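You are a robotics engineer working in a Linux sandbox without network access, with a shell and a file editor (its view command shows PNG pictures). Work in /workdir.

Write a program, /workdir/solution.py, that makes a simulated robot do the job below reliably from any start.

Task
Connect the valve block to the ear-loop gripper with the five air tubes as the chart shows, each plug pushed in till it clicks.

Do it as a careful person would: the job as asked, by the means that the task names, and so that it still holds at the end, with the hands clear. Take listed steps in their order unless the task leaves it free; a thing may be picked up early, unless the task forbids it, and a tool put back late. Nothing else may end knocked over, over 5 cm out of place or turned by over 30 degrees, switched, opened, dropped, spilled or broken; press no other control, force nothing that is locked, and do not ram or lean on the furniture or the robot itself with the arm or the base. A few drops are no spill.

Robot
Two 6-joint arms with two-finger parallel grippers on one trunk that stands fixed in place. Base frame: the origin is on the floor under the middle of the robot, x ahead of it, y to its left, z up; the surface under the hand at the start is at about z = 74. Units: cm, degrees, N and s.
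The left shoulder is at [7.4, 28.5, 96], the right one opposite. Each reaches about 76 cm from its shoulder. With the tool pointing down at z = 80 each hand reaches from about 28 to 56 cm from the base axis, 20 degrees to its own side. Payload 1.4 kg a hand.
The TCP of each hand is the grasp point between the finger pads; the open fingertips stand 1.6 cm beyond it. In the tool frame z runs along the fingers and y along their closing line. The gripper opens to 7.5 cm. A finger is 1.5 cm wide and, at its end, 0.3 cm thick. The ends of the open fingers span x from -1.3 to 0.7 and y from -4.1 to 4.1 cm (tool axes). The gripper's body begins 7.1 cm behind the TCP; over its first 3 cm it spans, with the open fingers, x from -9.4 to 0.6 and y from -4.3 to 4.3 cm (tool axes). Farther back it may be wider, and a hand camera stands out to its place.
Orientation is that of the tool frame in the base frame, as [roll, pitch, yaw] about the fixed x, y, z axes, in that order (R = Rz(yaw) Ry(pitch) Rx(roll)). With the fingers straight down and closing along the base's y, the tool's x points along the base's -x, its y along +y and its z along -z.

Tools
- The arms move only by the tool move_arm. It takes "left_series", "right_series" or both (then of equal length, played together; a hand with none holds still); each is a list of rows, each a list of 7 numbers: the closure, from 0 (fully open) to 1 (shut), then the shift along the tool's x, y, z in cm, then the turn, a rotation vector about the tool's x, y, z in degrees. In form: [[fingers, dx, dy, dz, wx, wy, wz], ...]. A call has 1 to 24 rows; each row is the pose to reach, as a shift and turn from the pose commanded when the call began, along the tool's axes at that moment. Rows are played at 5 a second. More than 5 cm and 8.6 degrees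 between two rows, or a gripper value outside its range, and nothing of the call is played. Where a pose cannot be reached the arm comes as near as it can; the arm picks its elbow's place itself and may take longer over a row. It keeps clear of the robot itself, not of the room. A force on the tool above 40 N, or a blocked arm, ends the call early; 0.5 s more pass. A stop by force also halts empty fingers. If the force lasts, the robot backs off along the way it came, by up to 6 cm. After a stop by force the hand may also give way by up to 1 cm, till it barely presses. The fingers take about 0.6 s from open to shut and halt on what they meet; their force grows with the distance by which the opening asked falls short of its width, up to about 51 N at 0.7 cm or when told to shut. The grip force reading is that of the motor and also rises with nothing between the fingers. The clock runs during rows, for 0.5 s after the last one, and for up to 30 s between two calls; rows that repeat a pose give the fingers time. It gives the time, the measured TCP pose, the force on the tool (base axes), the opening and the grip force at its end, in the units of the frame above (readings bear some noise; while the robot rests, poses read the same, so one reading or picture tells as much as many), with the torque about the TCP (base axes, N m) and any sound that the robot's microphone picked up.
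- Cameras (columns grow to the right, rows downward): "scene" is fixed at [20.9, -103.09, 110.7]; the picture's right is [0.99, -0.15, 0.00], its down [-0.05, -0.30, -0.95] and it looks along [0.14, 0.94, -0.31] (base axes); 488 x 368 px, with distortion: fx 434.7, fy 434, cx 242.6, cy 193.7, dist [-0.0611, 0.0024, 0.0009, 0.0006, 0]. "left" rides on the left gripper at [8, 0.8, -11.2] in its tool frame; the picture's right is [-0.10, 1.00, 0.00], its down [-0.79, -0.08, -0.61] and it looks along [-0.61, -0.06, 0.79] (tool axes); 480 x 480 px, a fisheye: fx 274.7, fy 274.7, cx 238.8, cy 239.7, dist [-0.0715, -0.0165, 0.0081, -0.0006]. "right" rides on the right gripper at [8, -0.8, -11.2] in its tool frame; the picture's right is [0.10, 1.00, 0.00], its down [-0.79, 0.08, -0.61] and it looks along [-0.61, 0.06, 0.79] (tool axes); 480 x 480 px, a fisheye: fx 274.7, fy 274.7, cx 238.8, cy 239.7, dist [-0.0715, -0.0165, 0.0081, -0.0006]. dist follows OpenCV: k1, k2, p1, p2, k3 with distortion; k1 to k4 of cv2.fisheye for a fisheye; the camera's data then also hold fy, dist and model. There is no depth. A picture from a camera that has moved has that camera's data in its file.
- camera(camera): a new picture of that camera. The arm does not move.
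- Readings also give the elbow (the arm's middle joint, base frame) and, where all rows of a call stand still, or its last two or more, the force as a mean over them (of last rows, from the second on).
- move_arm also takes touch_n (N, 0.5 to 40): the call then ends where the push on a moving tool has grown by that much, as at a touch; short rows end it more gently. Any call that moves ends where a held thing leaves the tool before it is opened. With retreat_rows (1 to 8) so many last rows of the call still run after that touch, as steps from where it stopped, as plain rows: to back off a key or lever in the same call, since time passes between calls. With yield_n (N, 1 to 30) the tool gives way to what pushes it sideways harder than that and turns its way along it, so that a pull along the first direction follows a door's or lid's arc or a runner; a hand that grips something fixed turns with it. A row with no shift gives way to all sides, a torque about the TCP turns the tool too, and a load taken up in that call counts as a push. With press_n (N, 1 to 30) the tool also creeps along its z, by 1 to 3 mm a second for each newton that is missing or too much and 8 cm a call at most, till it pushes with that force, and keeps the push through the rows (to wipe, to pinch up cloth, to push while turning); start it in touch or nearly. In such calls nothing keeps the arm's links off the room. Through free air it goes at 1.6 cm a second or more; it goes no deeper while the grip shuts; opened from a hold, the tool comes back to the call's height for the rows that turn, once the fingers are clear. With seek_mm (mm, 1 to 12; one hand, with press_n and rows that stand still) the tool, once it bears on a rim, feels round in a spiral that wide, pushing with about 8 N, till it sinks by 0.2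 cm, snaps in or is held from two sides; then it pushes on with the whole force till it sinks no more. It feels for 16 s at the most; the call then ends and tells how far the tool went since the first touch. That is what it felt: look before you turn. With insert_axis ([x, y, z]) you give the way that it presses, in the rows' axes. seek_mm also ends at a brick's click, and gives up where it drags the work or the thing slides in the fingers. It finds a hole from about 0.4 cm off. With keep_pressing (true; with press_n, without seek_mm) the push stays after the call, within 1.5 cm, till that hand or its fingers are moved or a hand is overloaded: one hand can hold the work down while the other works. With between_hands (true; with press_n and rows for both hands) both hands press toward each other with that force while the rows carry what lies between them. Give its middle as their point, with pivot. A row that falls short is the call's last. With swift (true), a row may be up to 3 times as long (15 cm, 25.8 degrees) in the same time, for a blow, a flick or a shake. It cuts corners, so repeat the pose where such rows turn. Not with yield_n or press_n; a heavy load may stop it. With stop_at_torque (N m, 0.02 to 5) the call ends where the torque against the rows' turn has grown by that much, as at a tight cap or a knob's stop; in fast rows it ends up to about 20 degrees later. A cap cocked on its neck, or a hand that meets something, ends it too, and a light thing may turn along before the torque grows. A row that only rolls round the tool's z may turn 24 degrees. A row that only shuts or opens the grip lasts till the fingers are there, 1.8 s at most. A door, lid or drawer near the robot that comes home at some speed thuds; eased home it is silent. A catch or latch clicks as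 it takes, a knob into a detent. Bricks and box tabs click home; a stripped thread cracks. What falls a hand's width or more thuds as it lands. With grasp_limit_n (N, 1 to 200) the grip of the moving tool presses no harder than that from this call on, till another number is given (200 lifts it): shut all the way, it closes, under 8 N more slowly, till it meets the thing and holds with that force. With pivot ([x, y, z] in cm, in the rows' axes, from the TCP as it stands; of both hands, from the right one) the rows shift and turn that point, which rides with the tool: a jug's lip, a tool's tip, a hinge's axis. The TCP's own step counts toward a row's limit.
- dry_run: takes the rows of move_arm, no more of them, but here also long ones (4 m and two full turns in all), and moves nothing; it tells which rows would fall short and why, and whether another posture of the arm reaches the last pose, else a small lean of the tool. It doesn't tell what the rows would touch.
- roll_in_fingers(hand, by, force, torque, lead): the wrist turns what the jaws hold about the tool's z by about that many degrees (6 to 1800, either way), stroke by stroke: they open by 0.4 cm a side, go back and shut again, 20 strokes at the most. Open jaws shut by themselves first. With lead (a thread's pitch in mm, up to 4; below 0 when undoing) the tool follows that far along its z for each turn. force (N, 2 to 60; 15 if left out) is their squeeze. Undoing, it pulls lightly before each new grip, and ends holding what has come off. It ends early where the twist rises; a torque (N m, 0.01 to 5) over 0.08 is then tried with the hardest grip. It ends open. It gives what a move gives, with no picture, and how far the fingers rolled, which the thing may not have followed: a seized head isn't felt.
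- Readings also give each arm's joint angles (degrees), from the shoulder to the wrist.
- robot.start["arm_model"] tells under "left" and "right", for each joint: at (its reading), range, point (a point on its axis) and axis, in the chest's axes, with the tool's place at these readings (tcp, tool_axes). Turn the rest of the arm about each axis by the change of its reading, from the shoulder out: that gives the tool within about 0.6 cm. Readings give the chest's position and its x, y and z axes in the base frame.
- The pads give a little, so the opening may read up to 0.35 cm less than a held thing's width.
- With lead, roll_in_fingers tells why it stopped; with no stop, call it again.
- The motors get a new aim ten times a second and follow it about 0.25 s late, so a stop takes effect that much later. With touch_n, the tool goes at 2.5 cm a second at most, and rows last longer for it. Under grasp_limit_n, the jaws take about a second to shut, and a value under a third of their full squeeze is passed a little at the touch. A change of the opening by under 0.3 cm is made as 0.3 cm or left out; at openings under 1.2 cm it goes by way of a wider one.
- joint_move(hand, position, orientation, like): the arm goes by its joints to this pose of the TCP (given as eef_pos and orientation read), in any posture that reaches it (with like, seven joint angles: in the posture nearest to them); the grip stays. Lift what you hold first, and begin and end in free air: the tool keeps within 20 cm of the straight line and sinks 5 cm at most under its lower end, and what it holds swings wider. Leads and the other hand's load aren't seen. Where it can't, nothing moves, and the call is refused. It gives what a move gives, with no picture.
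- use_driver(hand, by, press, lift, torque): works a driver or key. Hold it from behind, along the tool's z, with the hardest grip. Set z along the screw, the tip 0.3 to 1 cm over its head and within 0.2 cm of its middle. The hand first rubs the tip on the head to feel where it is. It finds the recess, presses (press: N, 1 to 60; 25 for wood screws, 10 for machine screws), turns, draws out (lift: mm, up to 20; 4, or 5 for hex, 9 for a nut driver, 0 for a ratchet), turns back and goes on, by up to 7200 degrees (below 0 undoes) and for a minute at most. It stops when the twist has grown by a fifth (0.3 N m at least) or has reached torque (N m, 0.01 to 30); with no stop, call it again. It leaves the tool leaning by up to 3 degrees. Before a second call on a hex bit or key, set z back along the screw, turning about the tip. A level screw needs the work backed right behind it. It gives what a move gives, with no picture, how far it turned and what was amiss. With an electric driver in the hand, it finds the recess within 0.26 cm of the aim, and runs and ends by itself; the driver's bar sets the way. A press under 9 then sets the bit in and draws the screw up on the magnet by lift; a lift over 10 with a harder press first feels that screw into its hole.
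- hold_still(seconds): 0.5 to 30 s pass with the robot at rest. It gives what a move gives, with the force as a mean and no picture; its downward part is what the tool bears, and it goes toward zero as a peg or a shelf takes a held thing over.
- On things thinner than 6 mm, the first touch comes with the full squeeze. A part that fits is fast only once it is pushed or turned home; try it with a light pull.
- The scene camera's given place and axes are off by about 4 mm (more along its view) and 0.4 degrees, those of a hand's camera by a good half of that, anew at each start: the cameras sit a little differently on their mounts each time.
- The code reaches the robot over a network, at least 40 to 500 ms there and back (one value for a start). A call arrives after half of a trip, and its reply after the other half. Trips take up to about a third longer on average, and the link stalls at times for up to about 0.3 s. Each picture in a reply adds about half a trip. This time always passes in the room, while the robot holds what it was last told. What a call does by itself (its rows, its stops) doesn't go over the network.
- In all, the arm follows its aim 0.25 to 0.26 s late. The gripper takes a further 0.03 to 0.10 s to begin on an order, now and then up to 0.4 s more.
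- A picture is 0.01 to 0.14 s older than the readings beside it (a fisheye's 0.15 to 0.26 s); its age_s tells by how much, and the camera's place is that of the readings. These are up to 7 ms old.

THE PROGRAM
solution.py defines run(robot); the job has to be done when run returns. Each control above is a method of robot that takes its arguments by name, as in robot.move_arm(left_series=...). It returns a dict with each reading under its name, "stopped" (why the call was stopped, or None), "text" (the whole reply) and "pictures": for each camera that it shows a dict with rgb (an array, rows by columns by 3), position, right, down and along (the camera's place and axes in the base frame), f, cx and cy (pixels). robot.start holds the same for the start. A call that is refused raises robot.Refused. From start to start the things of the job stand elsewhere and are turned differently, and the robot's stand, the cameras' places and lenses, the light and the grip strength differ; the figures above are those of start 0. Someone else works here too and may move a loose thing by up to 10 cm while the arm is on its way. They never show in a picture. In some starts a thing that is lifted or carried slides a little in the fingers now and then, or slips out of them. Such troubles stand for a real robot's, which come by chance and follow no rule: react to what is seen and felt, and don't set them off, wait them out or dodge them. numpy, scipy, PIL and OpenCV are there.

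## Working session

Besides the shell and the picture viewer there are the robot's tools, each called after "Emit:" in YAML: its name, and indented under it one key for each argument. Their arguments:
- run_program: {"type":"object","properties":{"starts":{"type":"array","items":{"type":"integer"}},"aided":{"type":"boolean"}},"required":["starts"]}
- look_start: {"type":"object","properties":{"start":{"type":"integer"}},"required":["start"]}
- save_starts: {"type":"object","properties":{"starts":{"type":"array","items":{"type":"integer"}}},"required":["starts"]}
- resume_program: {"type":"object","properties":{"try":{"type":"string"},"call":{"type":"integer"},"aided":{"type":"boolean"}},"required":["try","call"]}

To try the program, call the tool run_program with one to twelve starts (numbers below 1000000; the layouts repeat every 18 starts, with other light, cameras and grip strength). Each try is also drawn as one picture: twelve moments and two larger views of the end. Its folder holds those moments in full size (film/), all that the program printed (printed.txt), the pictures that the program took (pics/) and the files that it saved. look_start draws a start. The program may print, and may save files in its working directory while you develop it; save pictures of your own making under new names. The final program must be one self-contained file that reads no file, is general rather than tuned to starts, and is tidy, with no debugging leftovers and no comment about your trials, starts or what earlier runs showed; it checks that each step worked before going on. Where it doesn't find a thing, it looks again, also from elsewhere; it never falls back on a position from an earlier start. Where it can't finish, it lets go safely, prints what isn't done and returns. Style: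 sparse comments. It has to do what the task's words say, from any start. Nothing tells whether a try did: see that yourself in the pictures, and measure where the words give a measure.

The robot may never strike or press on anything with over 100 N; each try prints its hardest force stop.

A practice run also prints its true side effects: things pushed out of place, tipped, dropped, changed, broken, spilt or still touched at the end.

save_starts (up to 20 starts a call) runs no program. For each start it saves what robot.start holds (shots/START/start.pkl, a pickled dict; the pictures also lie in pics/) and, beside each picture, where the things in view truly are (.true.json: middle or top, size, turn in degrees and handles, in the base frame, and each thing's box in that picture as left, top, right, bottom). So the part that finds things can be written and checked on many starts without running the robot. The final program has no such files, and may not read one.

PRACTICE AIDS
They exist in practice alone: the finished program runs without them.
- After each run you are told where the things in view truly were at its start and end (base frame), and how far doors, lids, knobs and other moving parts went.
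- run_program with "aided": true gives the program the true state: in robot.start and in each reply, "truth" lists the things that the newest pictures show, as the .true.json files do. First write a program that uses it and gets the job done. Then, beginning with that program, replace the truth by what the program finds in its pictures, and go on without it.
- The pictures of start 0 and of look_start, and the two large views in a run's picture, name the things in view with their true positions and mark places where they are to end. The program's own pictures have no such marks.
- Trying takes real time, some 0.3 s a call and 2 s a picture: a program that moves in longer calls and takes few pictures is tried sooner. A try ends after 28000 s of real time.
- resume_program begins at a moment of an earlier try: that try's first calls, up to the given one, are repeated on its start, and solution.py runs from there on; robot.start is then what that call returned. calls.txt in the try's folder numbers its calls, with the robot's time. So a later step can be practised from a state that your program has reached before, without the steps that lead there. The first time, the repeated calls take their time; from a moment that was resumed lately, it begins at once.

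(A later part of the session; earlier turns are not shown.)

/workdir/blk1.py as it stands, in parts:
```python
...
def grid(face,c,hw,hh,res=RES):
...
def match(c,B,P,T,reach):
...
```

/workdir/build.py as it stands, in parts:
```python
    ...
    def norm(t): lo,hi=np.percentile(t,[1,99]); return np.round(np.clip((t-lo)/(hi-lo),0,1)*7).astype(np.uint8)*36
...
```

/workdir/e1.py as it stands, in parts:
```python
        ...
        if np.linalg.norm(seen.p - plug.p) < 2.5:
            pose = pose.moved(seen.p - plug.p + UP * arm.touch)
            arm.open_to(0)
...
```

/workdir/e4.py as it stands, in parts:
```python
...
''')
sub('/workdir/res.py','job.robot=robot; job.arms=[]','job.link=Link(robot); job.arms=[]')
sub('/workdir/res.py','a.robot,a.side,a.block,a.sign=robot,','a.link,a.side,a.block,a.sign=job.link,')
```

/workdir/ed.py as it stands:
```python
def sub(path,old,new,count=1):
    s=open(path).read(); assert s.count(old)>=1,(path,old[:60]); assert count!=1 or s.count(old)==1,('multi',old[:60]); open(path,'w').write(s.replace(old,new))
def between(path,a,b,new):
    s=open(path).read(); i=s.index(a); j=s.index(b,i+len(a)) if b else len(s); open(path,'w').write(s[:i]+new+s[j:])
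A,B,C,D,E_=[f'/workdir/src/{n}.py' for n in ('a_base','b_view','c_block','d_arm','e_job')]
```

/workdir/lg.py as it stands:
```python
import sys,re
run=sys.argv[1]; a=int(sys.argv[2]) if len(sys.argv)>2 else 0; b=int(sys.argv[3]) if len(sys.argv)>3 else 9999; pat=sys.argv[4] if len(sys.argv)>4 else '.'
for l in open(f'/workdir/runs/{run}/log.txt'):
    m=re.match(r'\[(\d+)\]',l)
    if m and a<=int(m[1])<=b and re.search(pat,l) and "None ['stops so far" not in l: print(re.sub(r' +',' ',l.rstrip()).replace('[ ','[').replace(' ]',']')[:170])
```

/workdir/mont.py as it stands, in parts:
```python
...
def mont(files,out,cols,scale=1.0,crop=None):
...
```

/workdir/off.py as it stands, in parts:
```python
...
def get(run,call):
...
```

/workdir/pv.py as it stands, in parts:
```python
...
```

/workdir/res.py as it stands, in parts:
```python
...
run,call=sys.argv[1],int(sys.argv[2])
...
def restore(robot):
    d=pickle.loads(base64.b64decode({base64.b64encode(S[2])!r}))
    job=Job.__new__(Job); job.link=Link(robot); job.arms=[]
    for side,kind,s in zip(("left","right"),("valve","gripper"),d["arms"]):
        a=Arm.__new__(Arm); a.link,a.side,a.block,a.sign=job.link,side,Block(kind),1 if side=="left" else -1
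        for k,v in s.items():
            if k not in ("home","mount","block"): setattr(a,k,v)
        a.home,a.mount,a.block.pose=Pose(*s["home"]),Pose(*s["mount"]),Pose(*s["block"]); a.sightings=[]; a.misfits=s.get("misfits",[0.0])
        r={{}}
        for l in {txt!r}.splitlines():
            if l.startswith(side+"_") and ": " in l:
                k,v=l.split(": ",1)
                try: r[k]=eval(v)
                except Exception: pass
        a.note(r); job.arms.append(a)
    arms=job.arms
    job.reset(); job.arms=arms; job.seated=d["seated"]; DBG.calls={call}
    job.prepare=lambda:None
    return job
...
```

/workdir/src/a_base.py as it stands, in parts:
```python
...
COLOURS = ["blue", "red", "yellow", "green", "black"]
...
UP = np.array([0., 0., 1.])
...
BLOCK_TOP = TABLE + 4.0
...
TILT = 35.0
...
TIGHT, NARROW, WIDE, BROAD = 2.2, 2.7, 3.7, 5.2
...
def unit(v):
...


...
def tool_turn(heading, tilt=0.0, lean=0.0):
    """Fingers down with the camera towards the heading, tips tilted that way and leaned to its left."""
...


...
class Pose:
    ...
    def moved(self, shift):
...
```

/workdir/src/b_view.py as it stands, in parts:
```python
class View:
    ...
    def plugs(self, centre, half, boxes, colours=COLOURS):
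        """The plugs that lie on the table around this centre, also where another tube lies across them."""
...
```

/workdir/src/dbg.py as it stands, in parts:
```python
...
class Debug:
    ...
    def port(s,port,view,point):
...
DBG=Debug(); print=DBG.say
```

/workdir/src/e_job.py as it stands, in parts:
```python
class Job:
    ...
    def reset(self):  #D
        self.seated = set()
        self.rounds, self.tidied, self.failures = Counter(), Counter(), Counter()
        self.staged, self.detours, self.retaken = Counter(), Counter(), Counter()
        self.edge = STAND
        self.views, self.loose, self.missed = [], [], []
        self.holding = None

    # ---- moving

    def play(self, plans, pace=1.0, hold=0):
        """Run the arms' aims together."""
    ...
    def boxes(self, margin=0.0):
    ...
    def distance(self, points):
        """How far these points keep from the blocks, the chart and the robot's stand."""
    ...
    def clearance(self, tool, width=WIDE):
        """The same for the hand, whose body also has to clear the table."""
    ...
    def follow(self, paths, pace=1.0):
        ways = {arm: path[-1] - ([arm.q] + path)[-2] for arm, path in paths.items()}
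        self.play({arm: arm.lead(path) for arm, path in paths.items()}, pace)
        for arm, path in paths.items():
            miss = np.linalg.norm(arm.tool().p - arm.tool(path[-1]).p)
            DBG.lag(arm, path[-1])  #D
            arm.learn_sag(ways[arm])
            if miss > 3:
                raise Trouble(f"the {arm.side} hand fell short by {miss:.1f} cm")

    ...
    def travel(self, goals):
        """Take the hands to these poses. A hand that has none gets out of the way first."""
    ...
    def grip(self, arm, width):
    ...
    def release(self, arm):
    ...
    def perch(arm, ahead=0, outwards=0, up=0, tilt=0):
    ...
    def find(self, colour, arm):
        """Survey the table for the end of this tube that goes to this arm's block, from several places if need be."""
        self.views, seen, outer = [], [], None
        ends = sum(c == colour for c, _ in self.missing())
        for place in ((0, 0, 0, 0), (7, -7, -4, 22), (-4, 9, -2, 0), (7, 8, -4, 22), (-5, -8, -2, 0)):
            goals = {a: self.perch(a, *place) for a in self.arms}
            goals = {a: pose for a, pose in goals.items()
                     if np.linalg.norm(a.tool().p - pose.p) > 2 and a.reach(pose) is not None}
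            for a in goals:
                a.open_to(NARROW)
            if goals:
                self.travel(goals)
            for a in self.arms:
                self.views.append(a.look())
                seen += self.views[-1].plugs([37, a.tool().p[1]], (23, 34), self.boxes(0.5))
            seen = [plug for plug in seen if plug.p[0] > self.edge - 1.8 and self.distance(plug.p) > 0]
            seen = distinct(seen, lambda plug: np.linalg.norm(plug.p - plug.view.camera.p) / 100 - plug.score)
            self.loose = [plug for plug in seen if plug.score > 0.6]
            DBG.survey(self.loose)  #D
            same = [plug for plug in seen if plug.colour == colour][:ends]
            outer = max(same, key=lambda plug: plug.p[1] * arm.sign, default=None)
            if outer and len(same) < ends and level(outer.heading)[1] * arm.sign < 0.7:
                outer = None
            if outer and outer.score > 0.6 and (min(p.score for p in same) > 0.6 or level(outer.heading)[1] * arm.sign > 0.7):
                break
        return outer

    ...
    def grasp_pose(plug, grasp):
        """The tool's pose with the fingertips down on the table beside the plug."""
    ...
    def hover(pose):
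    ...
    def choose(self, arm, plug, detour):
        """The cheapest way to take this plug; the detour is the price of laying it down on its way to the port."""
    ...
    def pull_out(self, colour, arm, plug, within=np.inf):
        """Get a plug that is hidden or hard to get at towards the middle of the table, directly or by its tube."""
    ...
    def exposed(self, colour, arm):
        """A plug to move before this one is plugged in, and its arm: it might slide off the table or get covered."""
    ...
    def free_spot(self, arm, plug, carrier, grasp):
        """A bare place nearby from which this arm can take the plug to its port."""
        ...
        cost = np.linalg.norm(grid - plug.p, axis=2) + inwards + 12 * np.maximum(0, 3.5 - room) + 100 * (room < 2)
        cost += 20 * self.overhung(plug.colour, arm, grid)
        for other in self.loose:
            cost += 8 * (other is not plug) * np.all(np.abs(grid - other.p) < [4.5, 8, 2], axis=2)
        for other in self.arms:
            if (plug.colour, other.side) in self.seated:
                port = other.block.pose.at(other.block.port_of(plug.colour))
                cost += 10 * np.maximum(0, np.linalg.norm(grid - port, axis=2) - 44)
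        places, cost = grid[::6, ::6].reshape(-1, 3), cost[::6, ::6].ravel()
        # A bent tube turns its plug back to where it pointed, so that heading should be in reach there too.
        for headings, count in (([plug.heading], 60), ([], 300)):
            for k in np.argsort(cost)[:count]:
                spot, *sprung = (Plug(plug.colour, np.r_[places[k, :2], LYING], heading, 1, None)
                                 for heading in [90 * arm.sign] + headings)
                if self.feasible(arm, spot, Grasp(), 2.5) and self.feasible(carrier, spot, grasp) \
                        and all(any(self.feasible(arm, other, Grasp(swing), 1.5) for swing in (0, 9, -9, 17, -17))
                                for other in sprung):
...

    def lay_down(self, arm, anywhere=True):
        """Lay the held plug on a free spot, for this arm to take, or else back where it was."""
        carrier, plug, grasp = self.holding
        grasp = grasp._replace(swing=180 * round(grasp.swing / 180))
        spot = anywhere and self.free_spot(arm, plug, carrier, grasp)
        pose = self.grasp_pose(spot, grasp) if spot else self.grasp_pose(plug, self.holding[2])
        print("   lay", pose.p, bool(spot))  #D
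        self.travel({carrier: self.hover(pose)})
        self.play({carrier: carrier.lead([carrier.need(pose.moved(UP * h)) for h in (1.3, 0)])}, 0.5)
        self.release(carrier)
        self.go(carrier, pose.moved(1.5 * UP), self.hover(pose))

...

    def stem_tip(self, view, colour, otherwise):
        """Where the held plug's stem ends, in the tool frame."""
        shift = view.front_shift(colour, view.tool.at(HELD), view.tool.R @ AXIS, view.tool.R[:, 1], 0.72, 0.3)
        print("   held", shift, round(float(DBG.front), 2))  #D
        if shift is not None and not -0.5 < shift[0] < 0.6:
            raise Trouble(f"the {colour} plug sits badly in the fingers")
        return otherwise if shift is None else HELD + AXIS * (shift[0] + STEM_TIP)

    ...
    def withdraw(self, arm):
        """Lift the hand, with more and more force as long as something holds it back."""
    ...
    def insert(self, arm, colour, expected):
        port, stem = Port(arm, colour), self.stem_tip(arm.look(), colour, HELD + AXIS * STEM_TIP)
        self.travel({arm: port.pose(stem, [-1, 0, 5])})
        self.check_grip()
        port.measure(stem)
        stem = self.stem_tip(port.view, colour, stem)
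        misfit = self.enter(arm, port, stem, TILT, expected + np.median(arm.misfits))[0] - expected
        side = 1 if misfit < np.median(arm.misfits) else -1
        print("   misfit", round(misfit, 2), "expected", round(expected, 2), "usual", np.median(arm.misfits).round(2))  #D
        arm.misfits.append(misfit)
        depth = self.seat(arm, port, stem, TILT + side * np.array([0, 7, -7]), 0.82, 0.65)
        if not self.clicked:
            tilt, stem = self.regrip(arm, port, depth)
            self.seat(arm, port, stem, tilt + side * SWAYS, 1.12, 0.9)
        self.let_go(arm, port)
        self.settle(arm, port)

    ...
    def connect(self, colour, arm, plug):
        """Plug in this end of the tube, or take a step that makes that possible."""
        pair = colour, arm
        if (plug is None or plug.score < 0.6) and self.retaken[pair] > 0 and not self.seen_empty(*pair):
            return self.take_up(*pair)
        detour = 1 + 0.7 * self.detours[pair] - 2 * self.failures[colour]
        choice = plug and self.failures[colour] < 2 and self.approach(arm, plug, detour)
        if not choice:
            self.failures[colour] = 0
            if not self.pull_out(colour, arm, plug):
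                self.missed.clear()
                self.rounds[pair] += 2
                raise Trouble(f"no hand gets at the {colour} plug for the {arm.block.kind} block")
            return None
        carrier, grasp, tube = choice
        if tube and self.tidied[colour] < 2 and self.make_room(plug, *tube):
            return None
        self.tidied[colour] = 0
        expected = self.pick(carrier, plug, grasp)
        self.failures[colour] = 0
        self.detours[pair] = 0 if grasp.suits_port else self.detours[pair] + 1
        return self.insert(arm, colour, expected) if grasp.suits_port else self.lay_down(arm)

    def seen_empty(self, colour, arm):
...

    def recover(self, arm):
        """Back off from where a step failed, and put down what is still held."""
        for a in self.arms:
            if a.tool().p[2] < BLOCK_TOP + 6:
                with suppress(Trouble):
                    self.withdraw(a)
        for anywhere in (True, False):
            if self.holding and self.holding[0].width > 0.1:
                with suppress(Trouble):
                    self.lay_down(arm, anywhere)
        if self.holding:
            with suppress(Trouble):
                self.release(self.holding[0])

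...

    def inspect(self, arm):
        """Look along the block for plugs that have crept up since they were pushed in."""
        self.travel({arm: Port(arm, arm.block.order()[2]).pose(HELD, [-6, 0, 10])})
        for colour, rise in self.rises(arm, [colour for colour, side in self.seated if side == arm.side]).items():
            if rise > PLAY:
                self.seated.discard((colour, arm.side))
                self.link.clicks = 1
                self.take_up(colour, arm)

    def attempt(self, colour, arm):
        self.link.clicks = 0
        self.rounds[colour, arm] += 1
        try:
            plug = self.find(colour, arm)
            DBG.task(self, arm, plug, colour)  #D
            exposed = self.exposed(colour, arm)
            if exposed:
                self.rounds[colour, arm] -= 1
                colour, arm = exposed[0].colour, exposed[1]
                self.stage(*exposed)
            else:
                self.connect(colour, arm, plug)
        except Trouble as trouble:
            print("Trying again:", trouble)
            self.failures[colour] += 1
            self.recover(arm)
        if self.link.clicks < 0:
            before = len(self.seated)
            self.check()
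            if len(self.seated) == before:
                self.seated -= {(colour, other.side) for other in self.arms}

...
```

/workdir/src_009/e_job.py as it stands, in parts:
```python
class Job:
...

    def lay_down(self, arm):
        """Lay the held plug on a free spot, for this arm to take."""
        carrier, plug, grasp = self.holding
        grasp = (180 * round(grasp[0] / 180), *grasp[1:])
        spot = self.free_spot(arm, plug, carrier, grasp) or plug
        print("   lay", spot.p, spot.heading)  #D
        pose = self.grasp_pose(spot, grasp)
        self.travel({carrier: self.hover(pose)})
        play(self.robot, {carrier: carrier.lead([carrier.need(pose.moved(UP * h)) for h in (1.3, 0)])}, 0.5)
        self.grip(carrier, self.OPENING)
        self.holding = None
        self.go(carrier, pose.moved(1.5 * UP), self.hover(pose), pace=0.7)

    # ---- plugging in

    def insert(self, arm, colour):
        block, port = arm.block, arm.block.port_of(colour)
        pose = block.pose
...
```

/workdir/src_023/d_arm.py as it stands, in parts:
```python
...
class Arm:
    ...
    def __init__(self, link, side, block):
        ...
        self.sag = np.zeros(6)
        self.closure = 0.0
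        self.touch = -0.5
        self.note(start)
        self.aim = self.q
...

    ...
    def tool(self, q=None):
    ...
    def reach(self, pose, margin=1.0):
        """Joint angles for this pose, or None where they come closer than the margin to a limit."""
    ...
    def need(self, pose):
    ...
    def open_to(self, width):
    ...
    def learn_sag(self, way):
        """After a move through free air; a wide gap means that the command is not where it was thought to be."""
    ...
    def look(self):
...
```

```bash
cd /workdir && diff <(cat src_023/*.py) <(cat src/*.py) | grep -c '^[<>]' && grep -n "def rake" -A 28 src/e_job.py && sed -n 1,400p runs/023_start114/calls.txt | sed -n '250,262p' | cut -c1-120
```

```text
60
399:    def rake(self, plug, way):
400-        """Slide a plug out from beside a block or the stand, with the shut fingertips trailing behind it."""
401-        options = []
402-        turns = [(180, TILT, 0), *itertools.product((90, 270), (0, TILT), (20, -20))]
403-        for arm, (heading, tilt, lean), behind in itertools.product(self.arms, turns, (1.0, 0.6, 0.2)):
404-            R = tool_turn(heading, tilt, lean)
405-            pose = Pose(plug.p - behind * unit(way) - R @ [-1.0 if tilt else -0.15, 0, 1.6], R)
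406-            poses = (pose, self.hover(pose), pose.moved(way))
407-            gap = min(self.clearance(p, 0) for p in poses)
408-            if R[:, 2] @ way < 0 and gap > 0.3 and all(arm.reach(p, 4) is not None for p in poses):
409-                options.append((min(gap, 1.5) + 2 * behind - abs(arm.points[0, 1] - plug.p[1]) / 20, arm, pose))
410-        if not options or any(np.linalg.norm(plug.p - p) < 1.5 for p in self.missed):
411-            return False
412-        _, arm, pose = max(options, key=lambda option: option[0])
413-        self.missed.append(plug.p)
414-        arm.open_to(NARROW)
415-        self.travel({arm: self.hover(pose)})
416-        seen = self.refind(arm, plug) or plug
417-        print("   rake", arm.side, plug.p, seen.p, pose.p, round(pose.yaw), pose.R[:, 2], way, arm.touch)  #D
418-        if np.linalg.norm(seen.p - plug.p) < 2.5:
419-            pose, back = pose.moved(seen.p - plug.p + UP * arm.touch), -2.4 * pose.R[:, 2]
420-            run_up = arm.run_up(pose, back)
421-            arm.open_to(0)
422-            self.play({arm: arm.glide(pose.moved(back), run_up, arm.trail(run_up))}, 0.7)
423-            self.play({arm: arm.glide(pose, run_up, arm.aim - arm.q)}, 0.7)
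424-            print("   down", arm.tool().p - pose.p, arm.look() and DBG.truth(plug.colour, plug.p))  #D
425-            self.play({arm: arm.lead([arm.need(pose.moved(way))])}, 0.3)
426-            print("   raked", arm.tool().p - pose.p, arm.look() and DBG.truth(plug.colour, plug.p))  #D
427-            self.go(arm, self.hover(pose.moved(way)))
250 354.9 s camera
251 356.7 s move_arm
252 358.4 s move_arm
253 358.5 s camera
254 360.9 s move_arm
255 361.0 s camera
256 361.4 s camera
257 364.8 s move_arm
258 364.9 s camera
259 367.4 s move_arm
260 367.5 s camera
261 370.0 s move_arm
262 370.2 s camera
```

```bash
cd /workdir && python3 lg.py 023_start111 228 480 '==|survey|Trying|choose|drag|rake|lay|miss|width|held' | grep -v ' tip ' | cut -c1-130 | head -90
```

```text
[234] survey gre(44 -38 276) yel(46 -22 200)
[234] == yellow right at [46.22 -22.43] 200.0 t=366.2 real=935
[234] choose right (0.0, -18.0, 0.0, 2.7) 1.16 (0.0, None) [0.0, 2.1, 0.0, 0.0, 2.1, 0.0, 0.0, 2.1, 0.0]
[236] choose right (0.0, -18.0, 0.0, 2.7) 1.16 (0.0, None) [0.0, 2.1, 0.0, 0.0, 2.2, 0.0, 0.0, 2.1, 0.0]
[241] width 1.26 [0.29 0.26 -0.12] (0, -18, 0) 2.7
[242] lay [31.5 -26.28 75.74] True
[243] miss right [0.87 0.02 0.23] [-0.22 -0.34 0.54 1.91 -0.35 -0.49]
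[249] survey gre(44 -38 278) yel(32 -26 212)
[249] == yellow right at [32.48 -25.95] 212.0 t=390.1 real=995
[249] choose right (9.0, 35.0, 0.0, 5.2) 0.33 (0.0, None) [0.0, 0.0, 0.0, 1.2, 0.0, 1.2, 0.0, 0.0, 0.0]
[251] choose right (0.0, 35.0, 0.0, 3.7) 0.0 (0.0, None) [0.0, 0.0, 0.0, 1.2, 0.0, 1.2, 0.0, 0.0, 0.0]
[256] width 1.22 [0.12 -0.09 -0.17] (0, 35.0, 0) 3.7
[258] held [0.72 0.04] 0.95
[258] Trying again: the yellow plug sits badly in the fingers
[264] lay [36. -31.11 75.86] True
[265] miss right [3.72 1.89 -5.71] [-0.06 -8.41 0.72 19.39 -0.17 -2.49]
[265] lay [32.91 -25.29 75.86] False
[266] miss right [0.35 0.2 -0.79] [-0.27 0.5 -1.06 2.67 -0.06 0.18]
[269] miss right [-0.51 -0.11 -0.64] [0.18 -0.1 -1.65 1.16 0.14 0.39]
[272] survey gre(44 -38 280) yel(36 -25 208)
[272] == yellow right at [35.56 -24.96] 208.0 t=422.1 real=1114
[272] choose right (0.0, 18.0, 0.0, 2.7) -0.96 (0.0, None) [0.0, 0.0, 0.0, 1.2, 0.0, 1.2, 0.0, 0.0, 0.0]
[274] choose right (0.0, 18.0, 0.0, 2.7) -0.96 (0.0, None) [0.0, 0.0, 0.0, 1.2, 0.0, 1.2, 0.0, 0.0, 0.0]
[279] width 1.4 [-0. 0.11 -0.2] (0, 18, 0) 2.7
[280] lay [30. -25.96 75.83] True
[281] miss right [3.87 1.12 0.32] [0.65 -0.94 2.12 7.17 -2.82 -0.59]
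[281] Trying again: the right hand fell short by 4.0 cm
[283] lay [30. -25.96 75.83] True
[284] miss right [2.97 0.79 0.37] [0.72 0.58 2.14 4.89 -2.95 0.27]
[284] lay [35.17 -24.92 75.83] False
[285] miss right [-4.32 -1.73 -1.26] [0.9 -2.18 -5.36 -2.32 -0.79 0.43]
[289] survey yel(35 -24 230)
[289] == yellow right at [35.31 -24.31] 230.0 t=446.8 real=1158
[289] choose right (0.0, 18.0, 0.0, 2.7) -0.26 (0.0, None) [1.2, 1.2, 1.2, 1.2, 1.2, 1.2, 0.0, 0.0, 1.2]
[290] miss right [-0.69 -0.61 -0.58] [0.95 -0.53 -0.38 -0.23 0.01 -0.25]
[291] choose right (0.0, 18.0, 0.0, 2.7) -0.26 (0.0, None) [1.2, 1.2, 1.2, 1.2, 1.2, 1.2, 1.2, 0.0, 1.2]
[296] width 1.26 [-0.13 -0.08 -0.21] (0, 18, 0) 2.7
[297] lay [30. -24.46 75.83] True
[298] miss right [3.65 0.6 0.08] [1.73 -1.59 1.55 6.94 -3.62 0.32]
[298] Trying again: the right hand fell short by 3.7 cm
[300] lay [30. -24.46 75.83] True
[301] miss right [3.08 0.4 0.32] [1.84 0.49 1.39 5.52 -3.81 1.47]
[301] lay [35.34 -24.32 75.83] False
[302] miss right [-3.86 -1.36 -1.07] [0.7 -2.74 -3.59 -3.62 0.38 1.23]
[306] survey yel(35 -24 238)
[306] == yellow right at [35.46 -23.5] 238.0 t=471.3 real=1199
[306] choose right (0.0, 18.0, 0.0, 2.7) 0.44 (0.0, None) [1.2, 1.2, 1.2, 1.2, 1.2, 1.2, 1.2, 1.2, 1.2]
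[307] miss right [-0.85 -0.33 -0.54] [0.99 -0.74 -0.44 -0.47 0.53 -0.28]
[308] choose right (0.0, 18.0, 0.0, 2.7) 0.44 (0.0, None) [1.2, 1.2, 1.2, 1.2, 1.2, 1.2, 1.2, 1.2, 1.2]
[313] width 1.3 [-0.19 0.05 -0.19] (0, 18, 0) 2.7
[314] lay [30. -24.46 75.83] True
[315] miss right [3.6 0.72 0.3] [1.97 -1.3 1.56 6.5 -3.26 0.56]
[315] Trying again: the right hand fell short by 3.7 cm
[317] lay [30. -24.46 75.83] True
[318] miss right [3.11 0.67 0.34] [1.81 -0.1 2.13 4.73 -3.64 1.62]
[318] lay [35.44 -23.51 75.83] False
[319] miss right [-3.34 -1.54 -1.21] [1.1 -2.66 -3.37 -2.89 0.25 1.17]
[323] survey yel(36 -25 256)
[323] == yellow right at [35.83 -24.93] 256.0 t=496.3 real=1242
[323] choose right (-17.0, 35.0, 0.0, 5.2) 0.53 (0.0, None) [1.2, 1.2, 1.2, 1.2, 1.2, 1.2, 1.2, 1.2, 1.2]
[324] miss right [-0.6 -0.27 -0.72] [1.01 -1.56 -0.87 -0.61 0.03 -0.2]
[325] choose right (17.0, 35.0, 0.0, 3.7) 0.42 (0.0, None) [1.2, 1.2, 1.2, 1.2, 1.2, 1.2, 1.2, 1.2, 1.2]
[326] miss right [-0.72 -0.34 -0.49] [1.05 -2.13 -0.18 -0.77 0.89 -0.1]
[327] choose right (17.0, 35.0, 0.0, 3.7) 0.42 (0.0, None) [1.2, 1.2, 1.2, 1.2, 1.2, 1.2, 1.2, 1.2, 1.2]
[334] width 1.22 [0.35 0.12 0.02] (17, 35.0, 0) 3.7
[336] held [0.68 0.02] 0.94
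[336] Trying again: the yellow plug sits badly in the fingers
[338] lay [30. -25.11 75.86] True
[339] miss right [3.11 0.89 -0.33] [1.82 -0. 1.21 6.37 -4.85 1.9]
[339] lay [35.42 -24.08 75.86] False
[340] miss right [-0.85 -0.78 0.06] [1.07 -1.28 -0.19 -3.16 0.01 -0.13]
[343] miss right [-1.74 -0.58 -0.35] [1.32 -2.28 -0.85 -3.32 2.27 -0.02]
[346] survey gre(44 -38 280) yel(35 -26 252)
[346] == yellow right at [35.32 -26.] 252.0 t=529.2 real=1305
[346] choose right (0.0, 18.0, 0.0, 2.7) -0.96 (0.0, None) [1.2, 1.2, 1.2, 1.2, 1.2, 1.2, 1.2, 1.2, 1.2]
[347] miss right [-0.85 -0.21 -0.62] [1.27 -0.97 -0.25 -0.95 0.57 -0.27]
[348] choose right (0.0, 18.0, 0.0, 2.7) -0.96 (0.0, None) [1.2, 1.2, 1.2, 1.2, 1.2, 1.2, 1.2, 1.2, 1.2]
[353] width 1.26 [-0.39 0.13 -0.23] (0, 18, 0) 2.7
[354] lay [30. -25.96 75.83] True
[355] miss right [3.52 1.05 0.2] [1.83 -1.28 1.57 6.35 -2.55 0.35]
[355] Trying again: the right hand fell short by 3.7 cm
[357] lay [30. -25.96 75.83] True
[358] miss right [3.01 0.83 0.3] [1.68 0.09 1.84 4.73 -3.41 1.19]
[358] lay [35.48 -26.09 75.83] False
[359] miss right [-2.51 -1.44 -0.79] [1.18 -2.14 -2.15 -3.51 -1.35 1.]
[362] miss right [-3.16 -1.09 -0.18] [1.53 -2.95 -1.61 -6.23 0.74 0.54]
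[365] survey gre(44 -38 278) yel(35 -26 248)
[365] == yellow right at [35.33 -25.58] 248.0 t=557.2 real=1357
[365] choose right (0.0, 18.0, 0.0, 2.7) -0.26 (0.0, None) [1.2, 1.2, 1.2, 1.2, 1.2, 1.2, 1.2, 1.2, 1.2]
[366] miss right [-1.03 -0.44 -0.76] [1.45 -1.01 -0.88 -0.99 0.14 0.08]
```

```bash
cd /workdir && python3 - <<'EOF'
from ed import *
sub(E_,'''            arm.learn_sag(ways[arm])
            if miss > 3:
''','''            if miss < 3 or not self.holding:
                arm.learn_sag(ways[arm])
            if miss > 3:
''')
between(E_,'    def lay_down(self','        self.play({carrier: carrier.lead','''    def lay_down(self, arm):
        """Lay the held plug on a free spot, for this arm to take, or else back where it was."""
        carrier, plug, grasp = self.holding
        straight = grasp._replace(swing=180 * round(grasp.swing / 180))
        for tries_left in (2, 1, 0):
            spot = tries_left and self.free_spot(arm, plug, carrier, straight)
            pose = self.grasp_pose(spot, straight) if spot else self.grasp_pose(plug, grasp)
            print("   lay", pose.p, bool(spot))  #D
            try:
                self.travel({carrier: self.hover(pose)})
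                break
            except Trouble:
                if not spot:
                    raise
                short = (self.hover(pose).p - carrier.tool().p) * [1, 1, 0]
                self.leashes[plug.colour].append((spot.p - short, unit(short)))
''')
sub(E_,'''        places, cost = grid[::6''','''        for limit, outwards in self.leashes[plug.colour]:
            cost += 10 * np.maximum(0, (grid - limit) @ outwards + 3)
        places, cost = grid[::6''')
sub(E_,'''        self.holding = None

    # ---- moving''','''        self.leashes = {colour: [] for colour in COLOURS}
        self.holding = None

    # ---- moving''')
sub(E_,'''        for anywhere in (True, False):
            if self.holding and self.holding[0].width > 0.1:
                with suppress(Trouble):
                    self.lay_down(arm, anywhere)
''','''        for _ in range(2):
            if self.holding and self.holding[0].width > 0.1:
                with suppress(Trouble):
                    self.lay_down(arm)
''')
sub(E_,'def stem_tip(self, view, colour, otherwise):','def stem_tip(self, arm, view, colour, otherwise):')
sub(E_,'not -0.5 < shift[0] < 0.6:','not -0.5 < shift[0] < (0.6 if self.rounds[colour, arm] < 3 else 0.9):')
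sub(E_,'self.stem_tip(arm.look(), colour','self.stem_tip(arm, arm.look(), colour')
sub(E_,'self.stem_tip(port.view, colour','self.stem_tip(arm, port.view, colour')
EOF
python3 lg.py 023_start108 278 345 '==|survey|Trying|choose|drag|rake|lay|miss|width|held' | grep -v ' tip ' | cut -c1-130 | head -40; python3 pv.py 4 0.8 023_start108:280,284,286,288,290,300,303,312 && echo ok; ls runs/023_start108/film
```

```text
[278] survey bla(37 -49 280) blu(30 -38 252) gre(39 -50 246) red(34 -38 278) yel(27 -45 258)
[278] == red right at [34.12 -37.65] 278.0 t=372.9 real=722
[278] choose right (0.0, 35.0, 0.0, 3.7) 0.0 (0.0, None) [0.0, 2.3, 0.0, 0.0, 2.2, 0.0, 2.1, 2.3, 0.0]
[280] choose right (0.0, 35.0, 0.0, 3.7) 0.0 (0.0, None) [0.0, 2.3, 0.0, 0.0, 2.3, 0.0, 2.1, 2.3, 0.0]
[285] width 1.27 [0.12 -0.09 -0.12] (0, 35.0, 0) 3.7
[287] held [-0.08 0.] 0.92
[289] held [-0.1 0.] 0.87
[301] miss right [-0.46 2.17 -1.38] [-2.27 -1.15 -2.25 -0.09 3.69 1.25]
[303] survey blu(30 -39 258) gre(39 -51 244) yel(26 -46 258)
[303] == blue right at [29.78 -38.57] 258.0 t=414.1 real=886
[303] choose right (0.0, 18.0, 0.0, 2.2) 1.14 (0.0, None) [2.4, 2.4, 2.3, 2.4, 2.4, 2.2, 2.4, 2.4, 2.2]
[304] miss right [0.14 -2.45 0.7] [3.65 1.07 0.19 0.71 -3.29 1.36]
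[305] choose right (0.0, 35.0, 0.0, 3.7) 0.0 (0.0, None) [0.0, 0.0, 0.0, 0.0, 2.1, 0.0, 0.0, 0.0, 0.0]
[307] choose right (0.0, 18.0, 0.0, 2.2) 1.14 (0.0, None) [2.4, 2.4, 2.1, 2.3, 2.4, 2.2, 2.3, 2.3, 2.1]
[314] width 1.27 [0.15 -0.15 -0.33] (0, 18, 0) 2.2
[315] miss right [0.59 -0.35 0.62] [1.08 0.18 -0. 0.08 -0.79 1.12]
[315] lay [36. -36.46 75.83] True
[320] miss right [-0.54 2.32 -0.94] [-2.16 -1.33 -2.1 -0.16 3.87 3.18]
[322] survey blu(36 -37 280) gre(39 -51 244) yel(26 -46 260)
[322] == blue right at [35.63 -37.41] 280.0 t=443.2 real=987
[322] choose right (0.0, 35.0, 0.0, 3.7) 0.0 (0.0, None) [0.0, 0.0, 0.0, 0.0, 0.0, 0.0, 0.0, 0.0, 0.0]
[323] miss right [0.26 -3.31 0.65] [5.61 0.36 0.16 1.7 -4.18 2.03]
[323] Trying again: the right hand fell short by 3.4 cm
[326] miss right [-0.16 2.17 -0.92] [-2.43 -2.9 -0.67 -0.89 2.89 2.93]
[328] survey blu(36 -37 280) gre(39 -51 244) yel(26 -46 260)
[328] == blue right at [35.75 -37.22] 280.0 t=452.8 real=1024
[328] choose right (0.0, 18.0, 0.0, 2.7) -0.26 (0.0, None) [0.0, 0.0, 0.0, 0.0, 0.0, 0.0, 0.0, 0.0, 0.0]
[329] miss right [0.05 -3.01 0.78] [4.64 0.87 0.6 0.31 -3.3 2.01]
[329] Trying again: the right hand fell short by 3.1 cm
[332] miss right [-0.2 2.01 -1.14] [-1.94 -1.45 -1.23 -0.34 3.19 3.32]
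[334] survey blu(36 -37 280) gre(39 -51 244) yel(26 -46 262)
[334] == blue right at [35.83 -37.28] 280.0 t=462.5 real=1053
[334] drag blue [35.25 -31.7] 94 [5. 0.] right (0, 18, 0)
[335] miss right [2.71 3.07 2.91] [-2.27 1.86 2.39 0.19 10.62 3.18]
[335] Trying again: the right hand fell short by 5.0 cm
[336] miss right [-0.41 0.49 -1.97] [-4.18 -5.03 -1.28 -0.73 -6.85 -3.84]
[338] survey blu(36 -37 280) gre(39 -51 244) yel(26 -45 262)
[338] == blue right at [35.7 -37.15] 280.0 t=469.4 real=1073
[338] choose right (0.0, 18.0, 0.0, 2.7) -0.26 (0.0, None) [0.0, 0.0, 0.0, 0.0, 0.0, 0.0, 0.0, 0.0, 0.0]
[339] miss right [-0.82 -4. 1.17] [4.97 1.47 -0.59 -0.12 -6.09 1.39]
ok
00_0s.png
01_36s.png
02_85s.png
03_124s.png
04_174s.png
05_271s.png
06_379s.png
07_585s.png
08_689s.png
09_809s.png
10_998s.png
11_1166s.png
```

View /workdir/v/a.png

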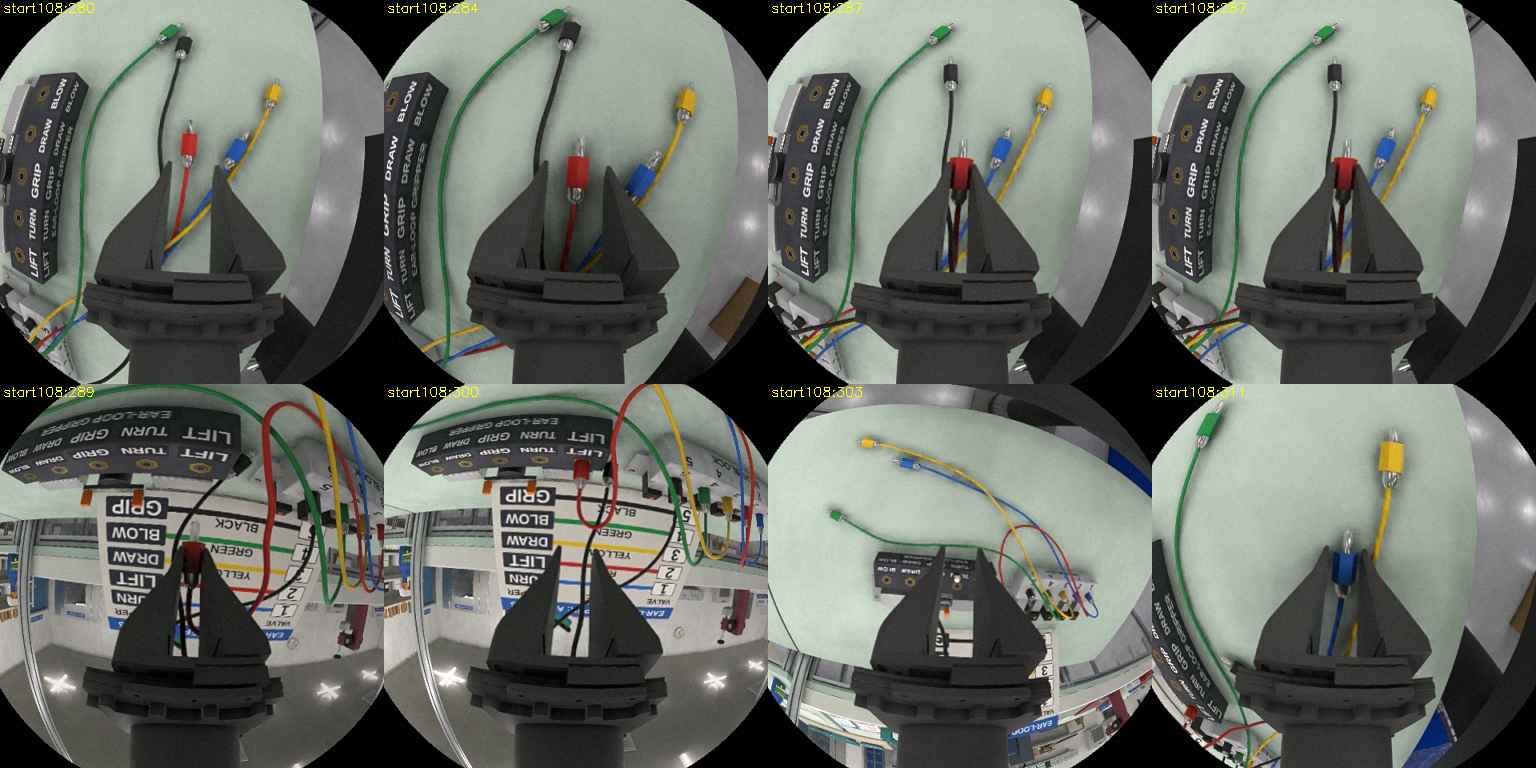

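```bash
cd /workdir && python3 - <<'EOF'
import glob,re,numpy as np
for d in sorted(glob.glob('runs/02[23]_start*')):
    L=open(d+'/log.txt').read().splitlines(); out=[]
    for i,l in enumerate(L):
        m=re.match(r'\[(\d+)\]\s+miss (\w+) \[([^\]]*)\]',l)
        if m:
            e=np.linalg.norm([float(v) for v in m[3].split()])
            nxt=[x for x in L[i+1:i+4] if 'miss' not in x and '!!' not in x][:1]
            if e>1.2 and nxt and 'survey' in nxt[0]: out.append(f'{m[1]}{m[2][0]}:{e:.1f}')
    print(d[5:],' '.join(out[:14]))
EOF
```

```text
022_start108 
022_start109 
022_start110 
022_start111 
022_start112 
022_start113 
022_start114 498l:1.7 499l:1.6 750l:1.4 832l:2.9 835l:2.4
022_start115 
022_start116 186l:1.8
022_start118 
022_start120 
022_start121 
023_start108 301r:2.6 320r:2.6 326r:2.4 332r:2.3 336r:2.1 342r:2.3 360r:2.2 366r:2.5 371r:1.8 377r:2.3 383r:2.2 386r:1.9 390r:2.1 393r:2.5
023_start109 
023_start111 285r:4.8 302r:4.2 319r:3.9 343r:1.9 359r:3.0 362r:3.3 380r:3.1 401r:3.5 416r:2.5 419r:1.8 437r:2.3 440r:1.3 458r:2.8 461r:3.2
023_start112 
023_start114 
023_start115 
023_start116 
023_start117 
023_start119 
023_start122 
023_start123 
023_start125 
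```

```bash
cd /workdir && python3 - <<'EOF'
from ed import *
sub(E_,'''            miss = np.linalg.norm(arm.tool().p - arm.tool(path[-1]).p)
''','''            miss = arm.miss = np.linalg.norm(arm.tool().p - arm.tool(path[-1]).p)
''')
sub(D,'''        self.closure = 0.0
''','''        self.closure, self.miss = 0.0, 0.0
''')
sub('/workdir/res.py','a.sightings=[];','a.sightings=[]; a.miss=0;')
EOF
cat > x_hook.py <<'EOF'
def body(job):
    R=job.arms[1]
    def shot(n):
        r=job.link.call('camera',camera='scene'); cv2.imwrite(f'scene_{n}.png',np.asarray(r['pictures']['scene']['rgb'])[...,::-1])
    def test(n):
        with suppress(Trouble): job.follow({R:[R.need(job.perch(R,0,-8,-3))]})
        with suppress(Trouble): job.follow({R:[R.need(job.perch(R,0,2))]})
        print('SUM',n,round(R.miss,2),R.aim-R.q); shot(n); R.look()
    shot(0)
    job.grip(R,7.5); shot(1); R.look()
    test(2)
    with suppress(Trouble): job.travel({R:Pose(np.array([34.,-25,88]),tool_turn(270,35))})
    shot(3); R.look()
    with suppress(Trouble): job.travel({R:Pose(np.array([34.,-42,84]),tool_turn(270,35))})
    print('SUM out',round(R.miss,2)); shot(4); R.look()
    test(5)
EOF
python3 res.py 023_start108 303 x_hook.py
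```

```text
97244 6434
state of call 303
```

Emit:
resume_program:
  try: "023_start108"
  call: 303
  aided: true

```text
start 108: the program ran to its end; ended at 429 s after 18 calls; force stops 0; side effects: none; picture: runs/024_start108/film.png
truly, at the start (base frame, cm): blue air tube middle [29.8, -10.8, 74.3]; blue plug middle [31.1, 17.9, 74.7], turned -3.0 degrees; blue plug middle [28.6, -39.6, 74.7], turned -4.0 degrees; red air tube middle [37.6, -7.2, 74.3]; red plug middle [40.7, 21.5, 74.7], turned -6.0 degrees; red plug middle [34.6, -35.8, 74.7], turned -6.0 degrees; yellow air tube middle [26.9, -24.8, 74.3]; yellow plug middle [24.7, 3.9, 74.7], turned 5.0 degrees; yellow plug middle [29.2, -53.5, 74.7], turned 4.0 degrees; green air tube middle [40.6, -19.3, 74.3]; green plug middle [42.0, 9.4, 74.7], turned -9.0 degrees; green plug middle [41.0, -48.1, 74.7], turned 1.0 degrees; black air tube middle [39.1, -25.7, 74.3]; black plug middle [39.6, 3.1, 74.7], turned -4.0 degrees; black plug middle [39.3, -54.5, 74.7], turned 0.0 degrees
truly, at the end (base frame, cm): blue air tube middle [40.0, -13.6, 78.1]; blue plug middle [49.5, 3.9, 78.7], turned 29.0 degrees; blue plug middle [29.7, -38.4, 74.8], turned 170.0 degrees; red air tube middle [44.1, -13.1, 80.5]; red plug middle [49.5, -0.3, 78.7], turned 32.0 degrees; red plug middle [49.5, -23.1, 78.7], turned -179.0 degrees; yellow air tube middle [38.1, -21.2, 78.4]; yellow plug middle [49.5, -4.5, 78.7], turned 28.0 degrees; yellow plug middle [26.1, -45.2, 74.8], turned 170.0 degrees; green air tube middle [44.2, -25.5, 78.6]; green plug middle [49.5, -8.7, 78.7], turned 25.0 degrees; green plug middle [38.9, -50.7, 74.8], turned 155.0 degrees; black air tube middle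 [37.0, -23.0, 79.0]; black plug middle [49.5, -12.9, 78.7], turned 29.0 degrees; black plug middle [44.5, -28.6, 74.8], turned 132.0 degrees
[307] SUM 2 0.71 [ 0.68  1.21 -0.47  0.54 -0.88 -0.78]
[311] SUM out 0.76
[314] SUM 5 0.39 [ 0.26  1.13 -0.09  0.11 -1.18 -1.01]
[315] SUM seated 6 t=429.1 real=855
```

```bash
cd /workdir && ls runs/024_start108 runs/024_start108/pics | head -30 && python3 - <<'EOF'
import cv2,glob
from mont import mont
ims=[cv2.resize(cv2.imread(f'runs/024_start108/scene_{n}.png')[60:330,100:440],None,fx=1.45,fy=1.45,interpolation=cv2.INTER_CUBIC) for n in (0,1,2)]
mont(ims,'v/a.png',3)
EOF
```

```text
runs/024_start108:
calls.txt
film
film.png
log.pkl
log.txt
pics
printed.txt
scene_0.png
scene_1.png
scene_2.png
scene_3.png
scene_4.png
scene_5.png
solution.py

runs/024_start108/pics:
345_right.json
345_right.png
346_scene.json
346_scene.png
348_scene.json
348_scene.png
349_right.json
349_right.png
352_scene.json
352_scene.png
353_right.json
353_right.png
355_scene.json
```

View /workdir/v/a.png

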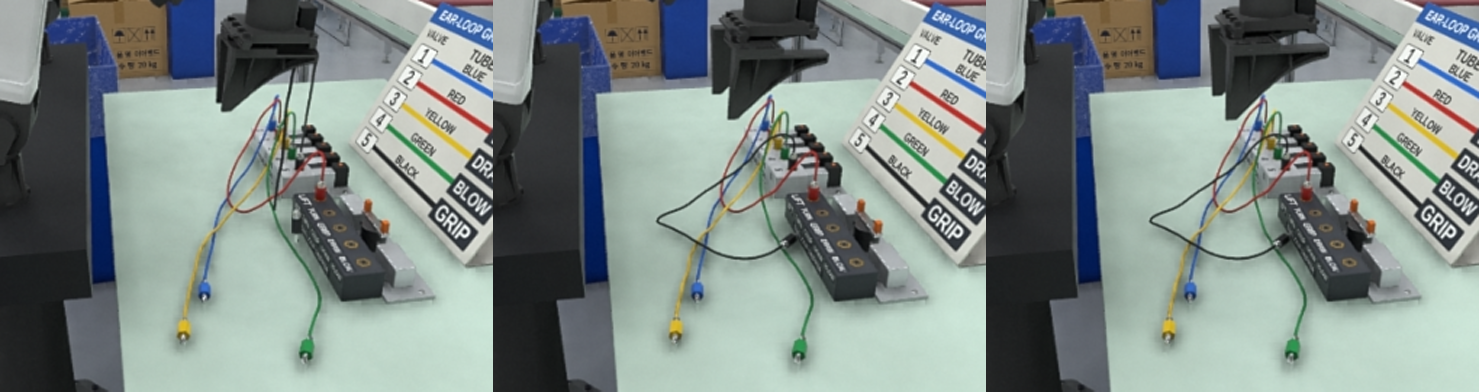

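```bash
cd /workdir && python3 - <<'EOF'
from ed import *
between(E_,'    def recover(self, arm):','    def inspect','''    def shake_off(self, arm):
        """A tube that is caught behind the fingers drops out when they open all the way."""
        print("   shake off", arm.side)  #D
        with suppress(Trouble):
            self.travel({arm: self.perch(arm, -5, -4, -8)})
        with suppress(Trouble):
            self.grip(arm, 7.5)
        arm.open_to(NARROW)

    def recover(self, arm):
        """Back off from where a step failed, and put down what is still held."""
        for a in self.arms:
            if a.tool().p[2] < BLOCK_TOP + 6:
                with suppress(Trouble):
                    self.withdraw(a)
        for _ in range(2):
            if self.holding and self.holding[0].width > 0.1:
                with suppress(Trouble):
                    self.lay_down(arm)
        if self.holding:
            with suppress(Trouble):
                self.release(self.holding[0])

    def rest(self):
        """Take the hands clear, and free them where something holds them back."""
        for _ in range(3):
            for arm in self.arms:
                arm.open_to(NARROW)
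            with suppress(Trouble):
                self.travel({arm: self.perch(arm) for arm in self.arms})
            caught = [arm for arm in self.arms if np.linalg.norm(arm.tool().p - self.perch(arm).p) > 1.5]
            if not caught:
                break
            self.recover(caught[0])
            for arm in caught:
                self.shake_off(arm)

    def check(self):
        """Look whether a plug has come out again."""
        self.rest()
        self.views = [arm.look() for arm in self.arms]
        self.seated -= {(colour, arm.side) for arm in self.arms for colour in COLOURS if self.seen_empty(colour, arm)}

''')
sub(E_,'miss = arm.miss = np','miss = np')
sub(D,'self.closure, self.miss = 0.0, 0.0','self.closure = 0.0')
sub(E_,'''        try:
            plug = self.find(colour, arm)
''','''        try:
            self.rest()
            plug = self.find(colour, arm)
''')
sub(E_,'''            for a in goals:
                a.open_to(NARROW)
            if goals:''','''            if goals:''')
sub(E_,'''                self.rounds[pair] += 2
''','''                self.rounds[pair] += 2
                self.shake_off(arm)
''')
between(E_,'        turns = [(180, TILT, 0)','        if not options or any','''        turns = [(180, TILT, 0), *itertools.product((90, 270), (0, TILT), (20, -20, 28, -28))]
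        for arm, (heading, tilt, lean), behind in itertools.product(self.arms, turns, (1.0, 0.7, 0.4)):
            R = tool_turn(heading, tilt, lean)
            pose = Pose(plug.p - behind * unit(way) - R @ [-1.0 if tilt else -0.15, 0, 1.6], R)
            back = 2.4 * (UP if lean else -R[:, 2])
            poses = (pose, pose.moved(back), self.hover(pose), pose.moved(way))
            gap = min(self.clearance(p, 0) for p in poses)
            if R[:, 2] @ way < 0 and gap > -0.4 and all(arm.reach(p, 4) is not None for p in poses):
                merit = min(gap, 1.5) + 3 * min(gap, 0.3) + 2 * behind - abs(arm.points[0, 1] - plug.p[1]) / 20
                options.append((merit, arm, pose, back))
''')
sub(E_,'_, arm, pose = max(options','_, arm, pose, back = max(options')
sub(E_,'pose, back = pose.moved(seen.p - plug.p + UP * arm.touch), -2.4 * pose.R[:, 2]','pose = pose.moved(seen.p - plug.p + UP * arm.touch)')
sub(E_,'pose.R[:, 2], way, arm.touch)  #D','pose.R[:, 2], way, arm.touch, self.clearance(pose, 0))  #D')
EOF
cat > x_few.py <<'EOF'
DBG.rounds=2
EOF
python3 res.py 023_start114 256 x_few.py && cat > t37.py <<'EOF'
from off import *
J,arm,v,T=get('023_start114',256)
P=v.plugs([37,v.tool.p[1]],(23,34),J.boxes(0.5)); J.loose=P; J.views=[v]
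p=[p for p in P if p.colour=='yellow'][0]; print(p.p,p.heading,p.score,J.distance(p.p),arm.block.pose.p,arm.block.pose.yaw,J.exposed('black',arm) is not None)
print(J.choose(arm,p,0))
def stop(goals):
    for a,pose in goals.items(): print(a.side,pose.p,pose.R)
    raise SystemExit
J.travel=stop
print(J.pull_out('yellow',arm,p,16))
EOF
python3 t37.py
```

```text
97331 6434
state of call 256
[ 50.65 -14.91  74.7 ] 258.0 0.882194459438324 0.7883743434404895 [ 54.88 -16.3   78.  ] 0.7886566019826342 True
None
right [ 47.95 -14.76  82.03] [[ 0.    0.88  0.47]
 [ 1.   -0.   -0.  ]
 [ 0.    0.47 -0.88]]
```

Emit:
resume_program:
  try: "023_start114"
  call: 256
  aided: true

```text
start 114: the program ran to its end; ended at 485 s after 85 calls; force stops 0; side effects: none; picture: runs/025_start114/film.png
truly, at the start (base frame, cm): blue air tube middle [35.3, 4.1, 74.4]; blue plug middle [38.3, 32.0, 74.7], turned -15.0 degrees; blue plug middle [33.7, -24.1, 74.7], turned -6.0 degrees; red air tube middle [42.1, -3.0, 74.3]; red plug middle [42.1, 25.8, 74.7], turned 0.0 degrees; red plug middle [42.1, -31.8, 74.7], turned 0.0 degrees; yellow air tube middle [34.2, 10.2, 74.5]; yellow plug middle [36.2, 38.0, 74.7], turned -20.0 degrees; yellow plug middle [35.8, -18.0, 74.7], turned -7.0 degrees; green air tube middle [46.5, -1.8, 74.3]; green plug middle [46.0, 27.0, 74.7], turned 1.0 degrees; green plug middle [47.0, -30.6, 74.7], turned 1.0 degrees; black air tube middle [38.6, -11.1, 74.3]; black plug middle [38.4, 17.7, 74.7], turned 0.0 degrees; black plug middle [38.8, -39.9, 74.7], turned 0.0 degrees
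truly, at the end (base frame, cm): blue air tube middle [48.7, 0.4, 78.4]; blue plug middle [54.5, 18.9, 78.7], turned 32.0 degrees; blue plug middle [54.5, -12.3, 78.8], turned 161.0 degrees; red air tube middle [50.9, -0.5, 79.8]; red plug middle [54.5, 14.7, 78.7], turned 29.0 degrees; red plug middle [54.5, -8.1, 78.7], turned 161.0 degrees; yellow air tube middle [47.0, -0.2, 77.6]; yellow plug middle [54.5, 10.5, 78.7], turned 61.0 degrees; yellow plug middle [35.5, -19.1, 74.8], turned -22.0 degrees; green air tube middle [47.7, -10.2, 78.7]; green plug middle [54.5, 6.3, 78.7], turned 30.0 degrees; green plug middle [45.3, -34.7, 74.8], turned -159.0 degrees; black air tube middle [50.3, -9.5, 80.8]; black plug middle [54.5, 2.1, 78.7], turned 29.0 degrees; black plug middle [54.5, -16.5, 78.7], turned 155.0 degrees
[341] SUM seated 8 t=484.4 real=1053
```

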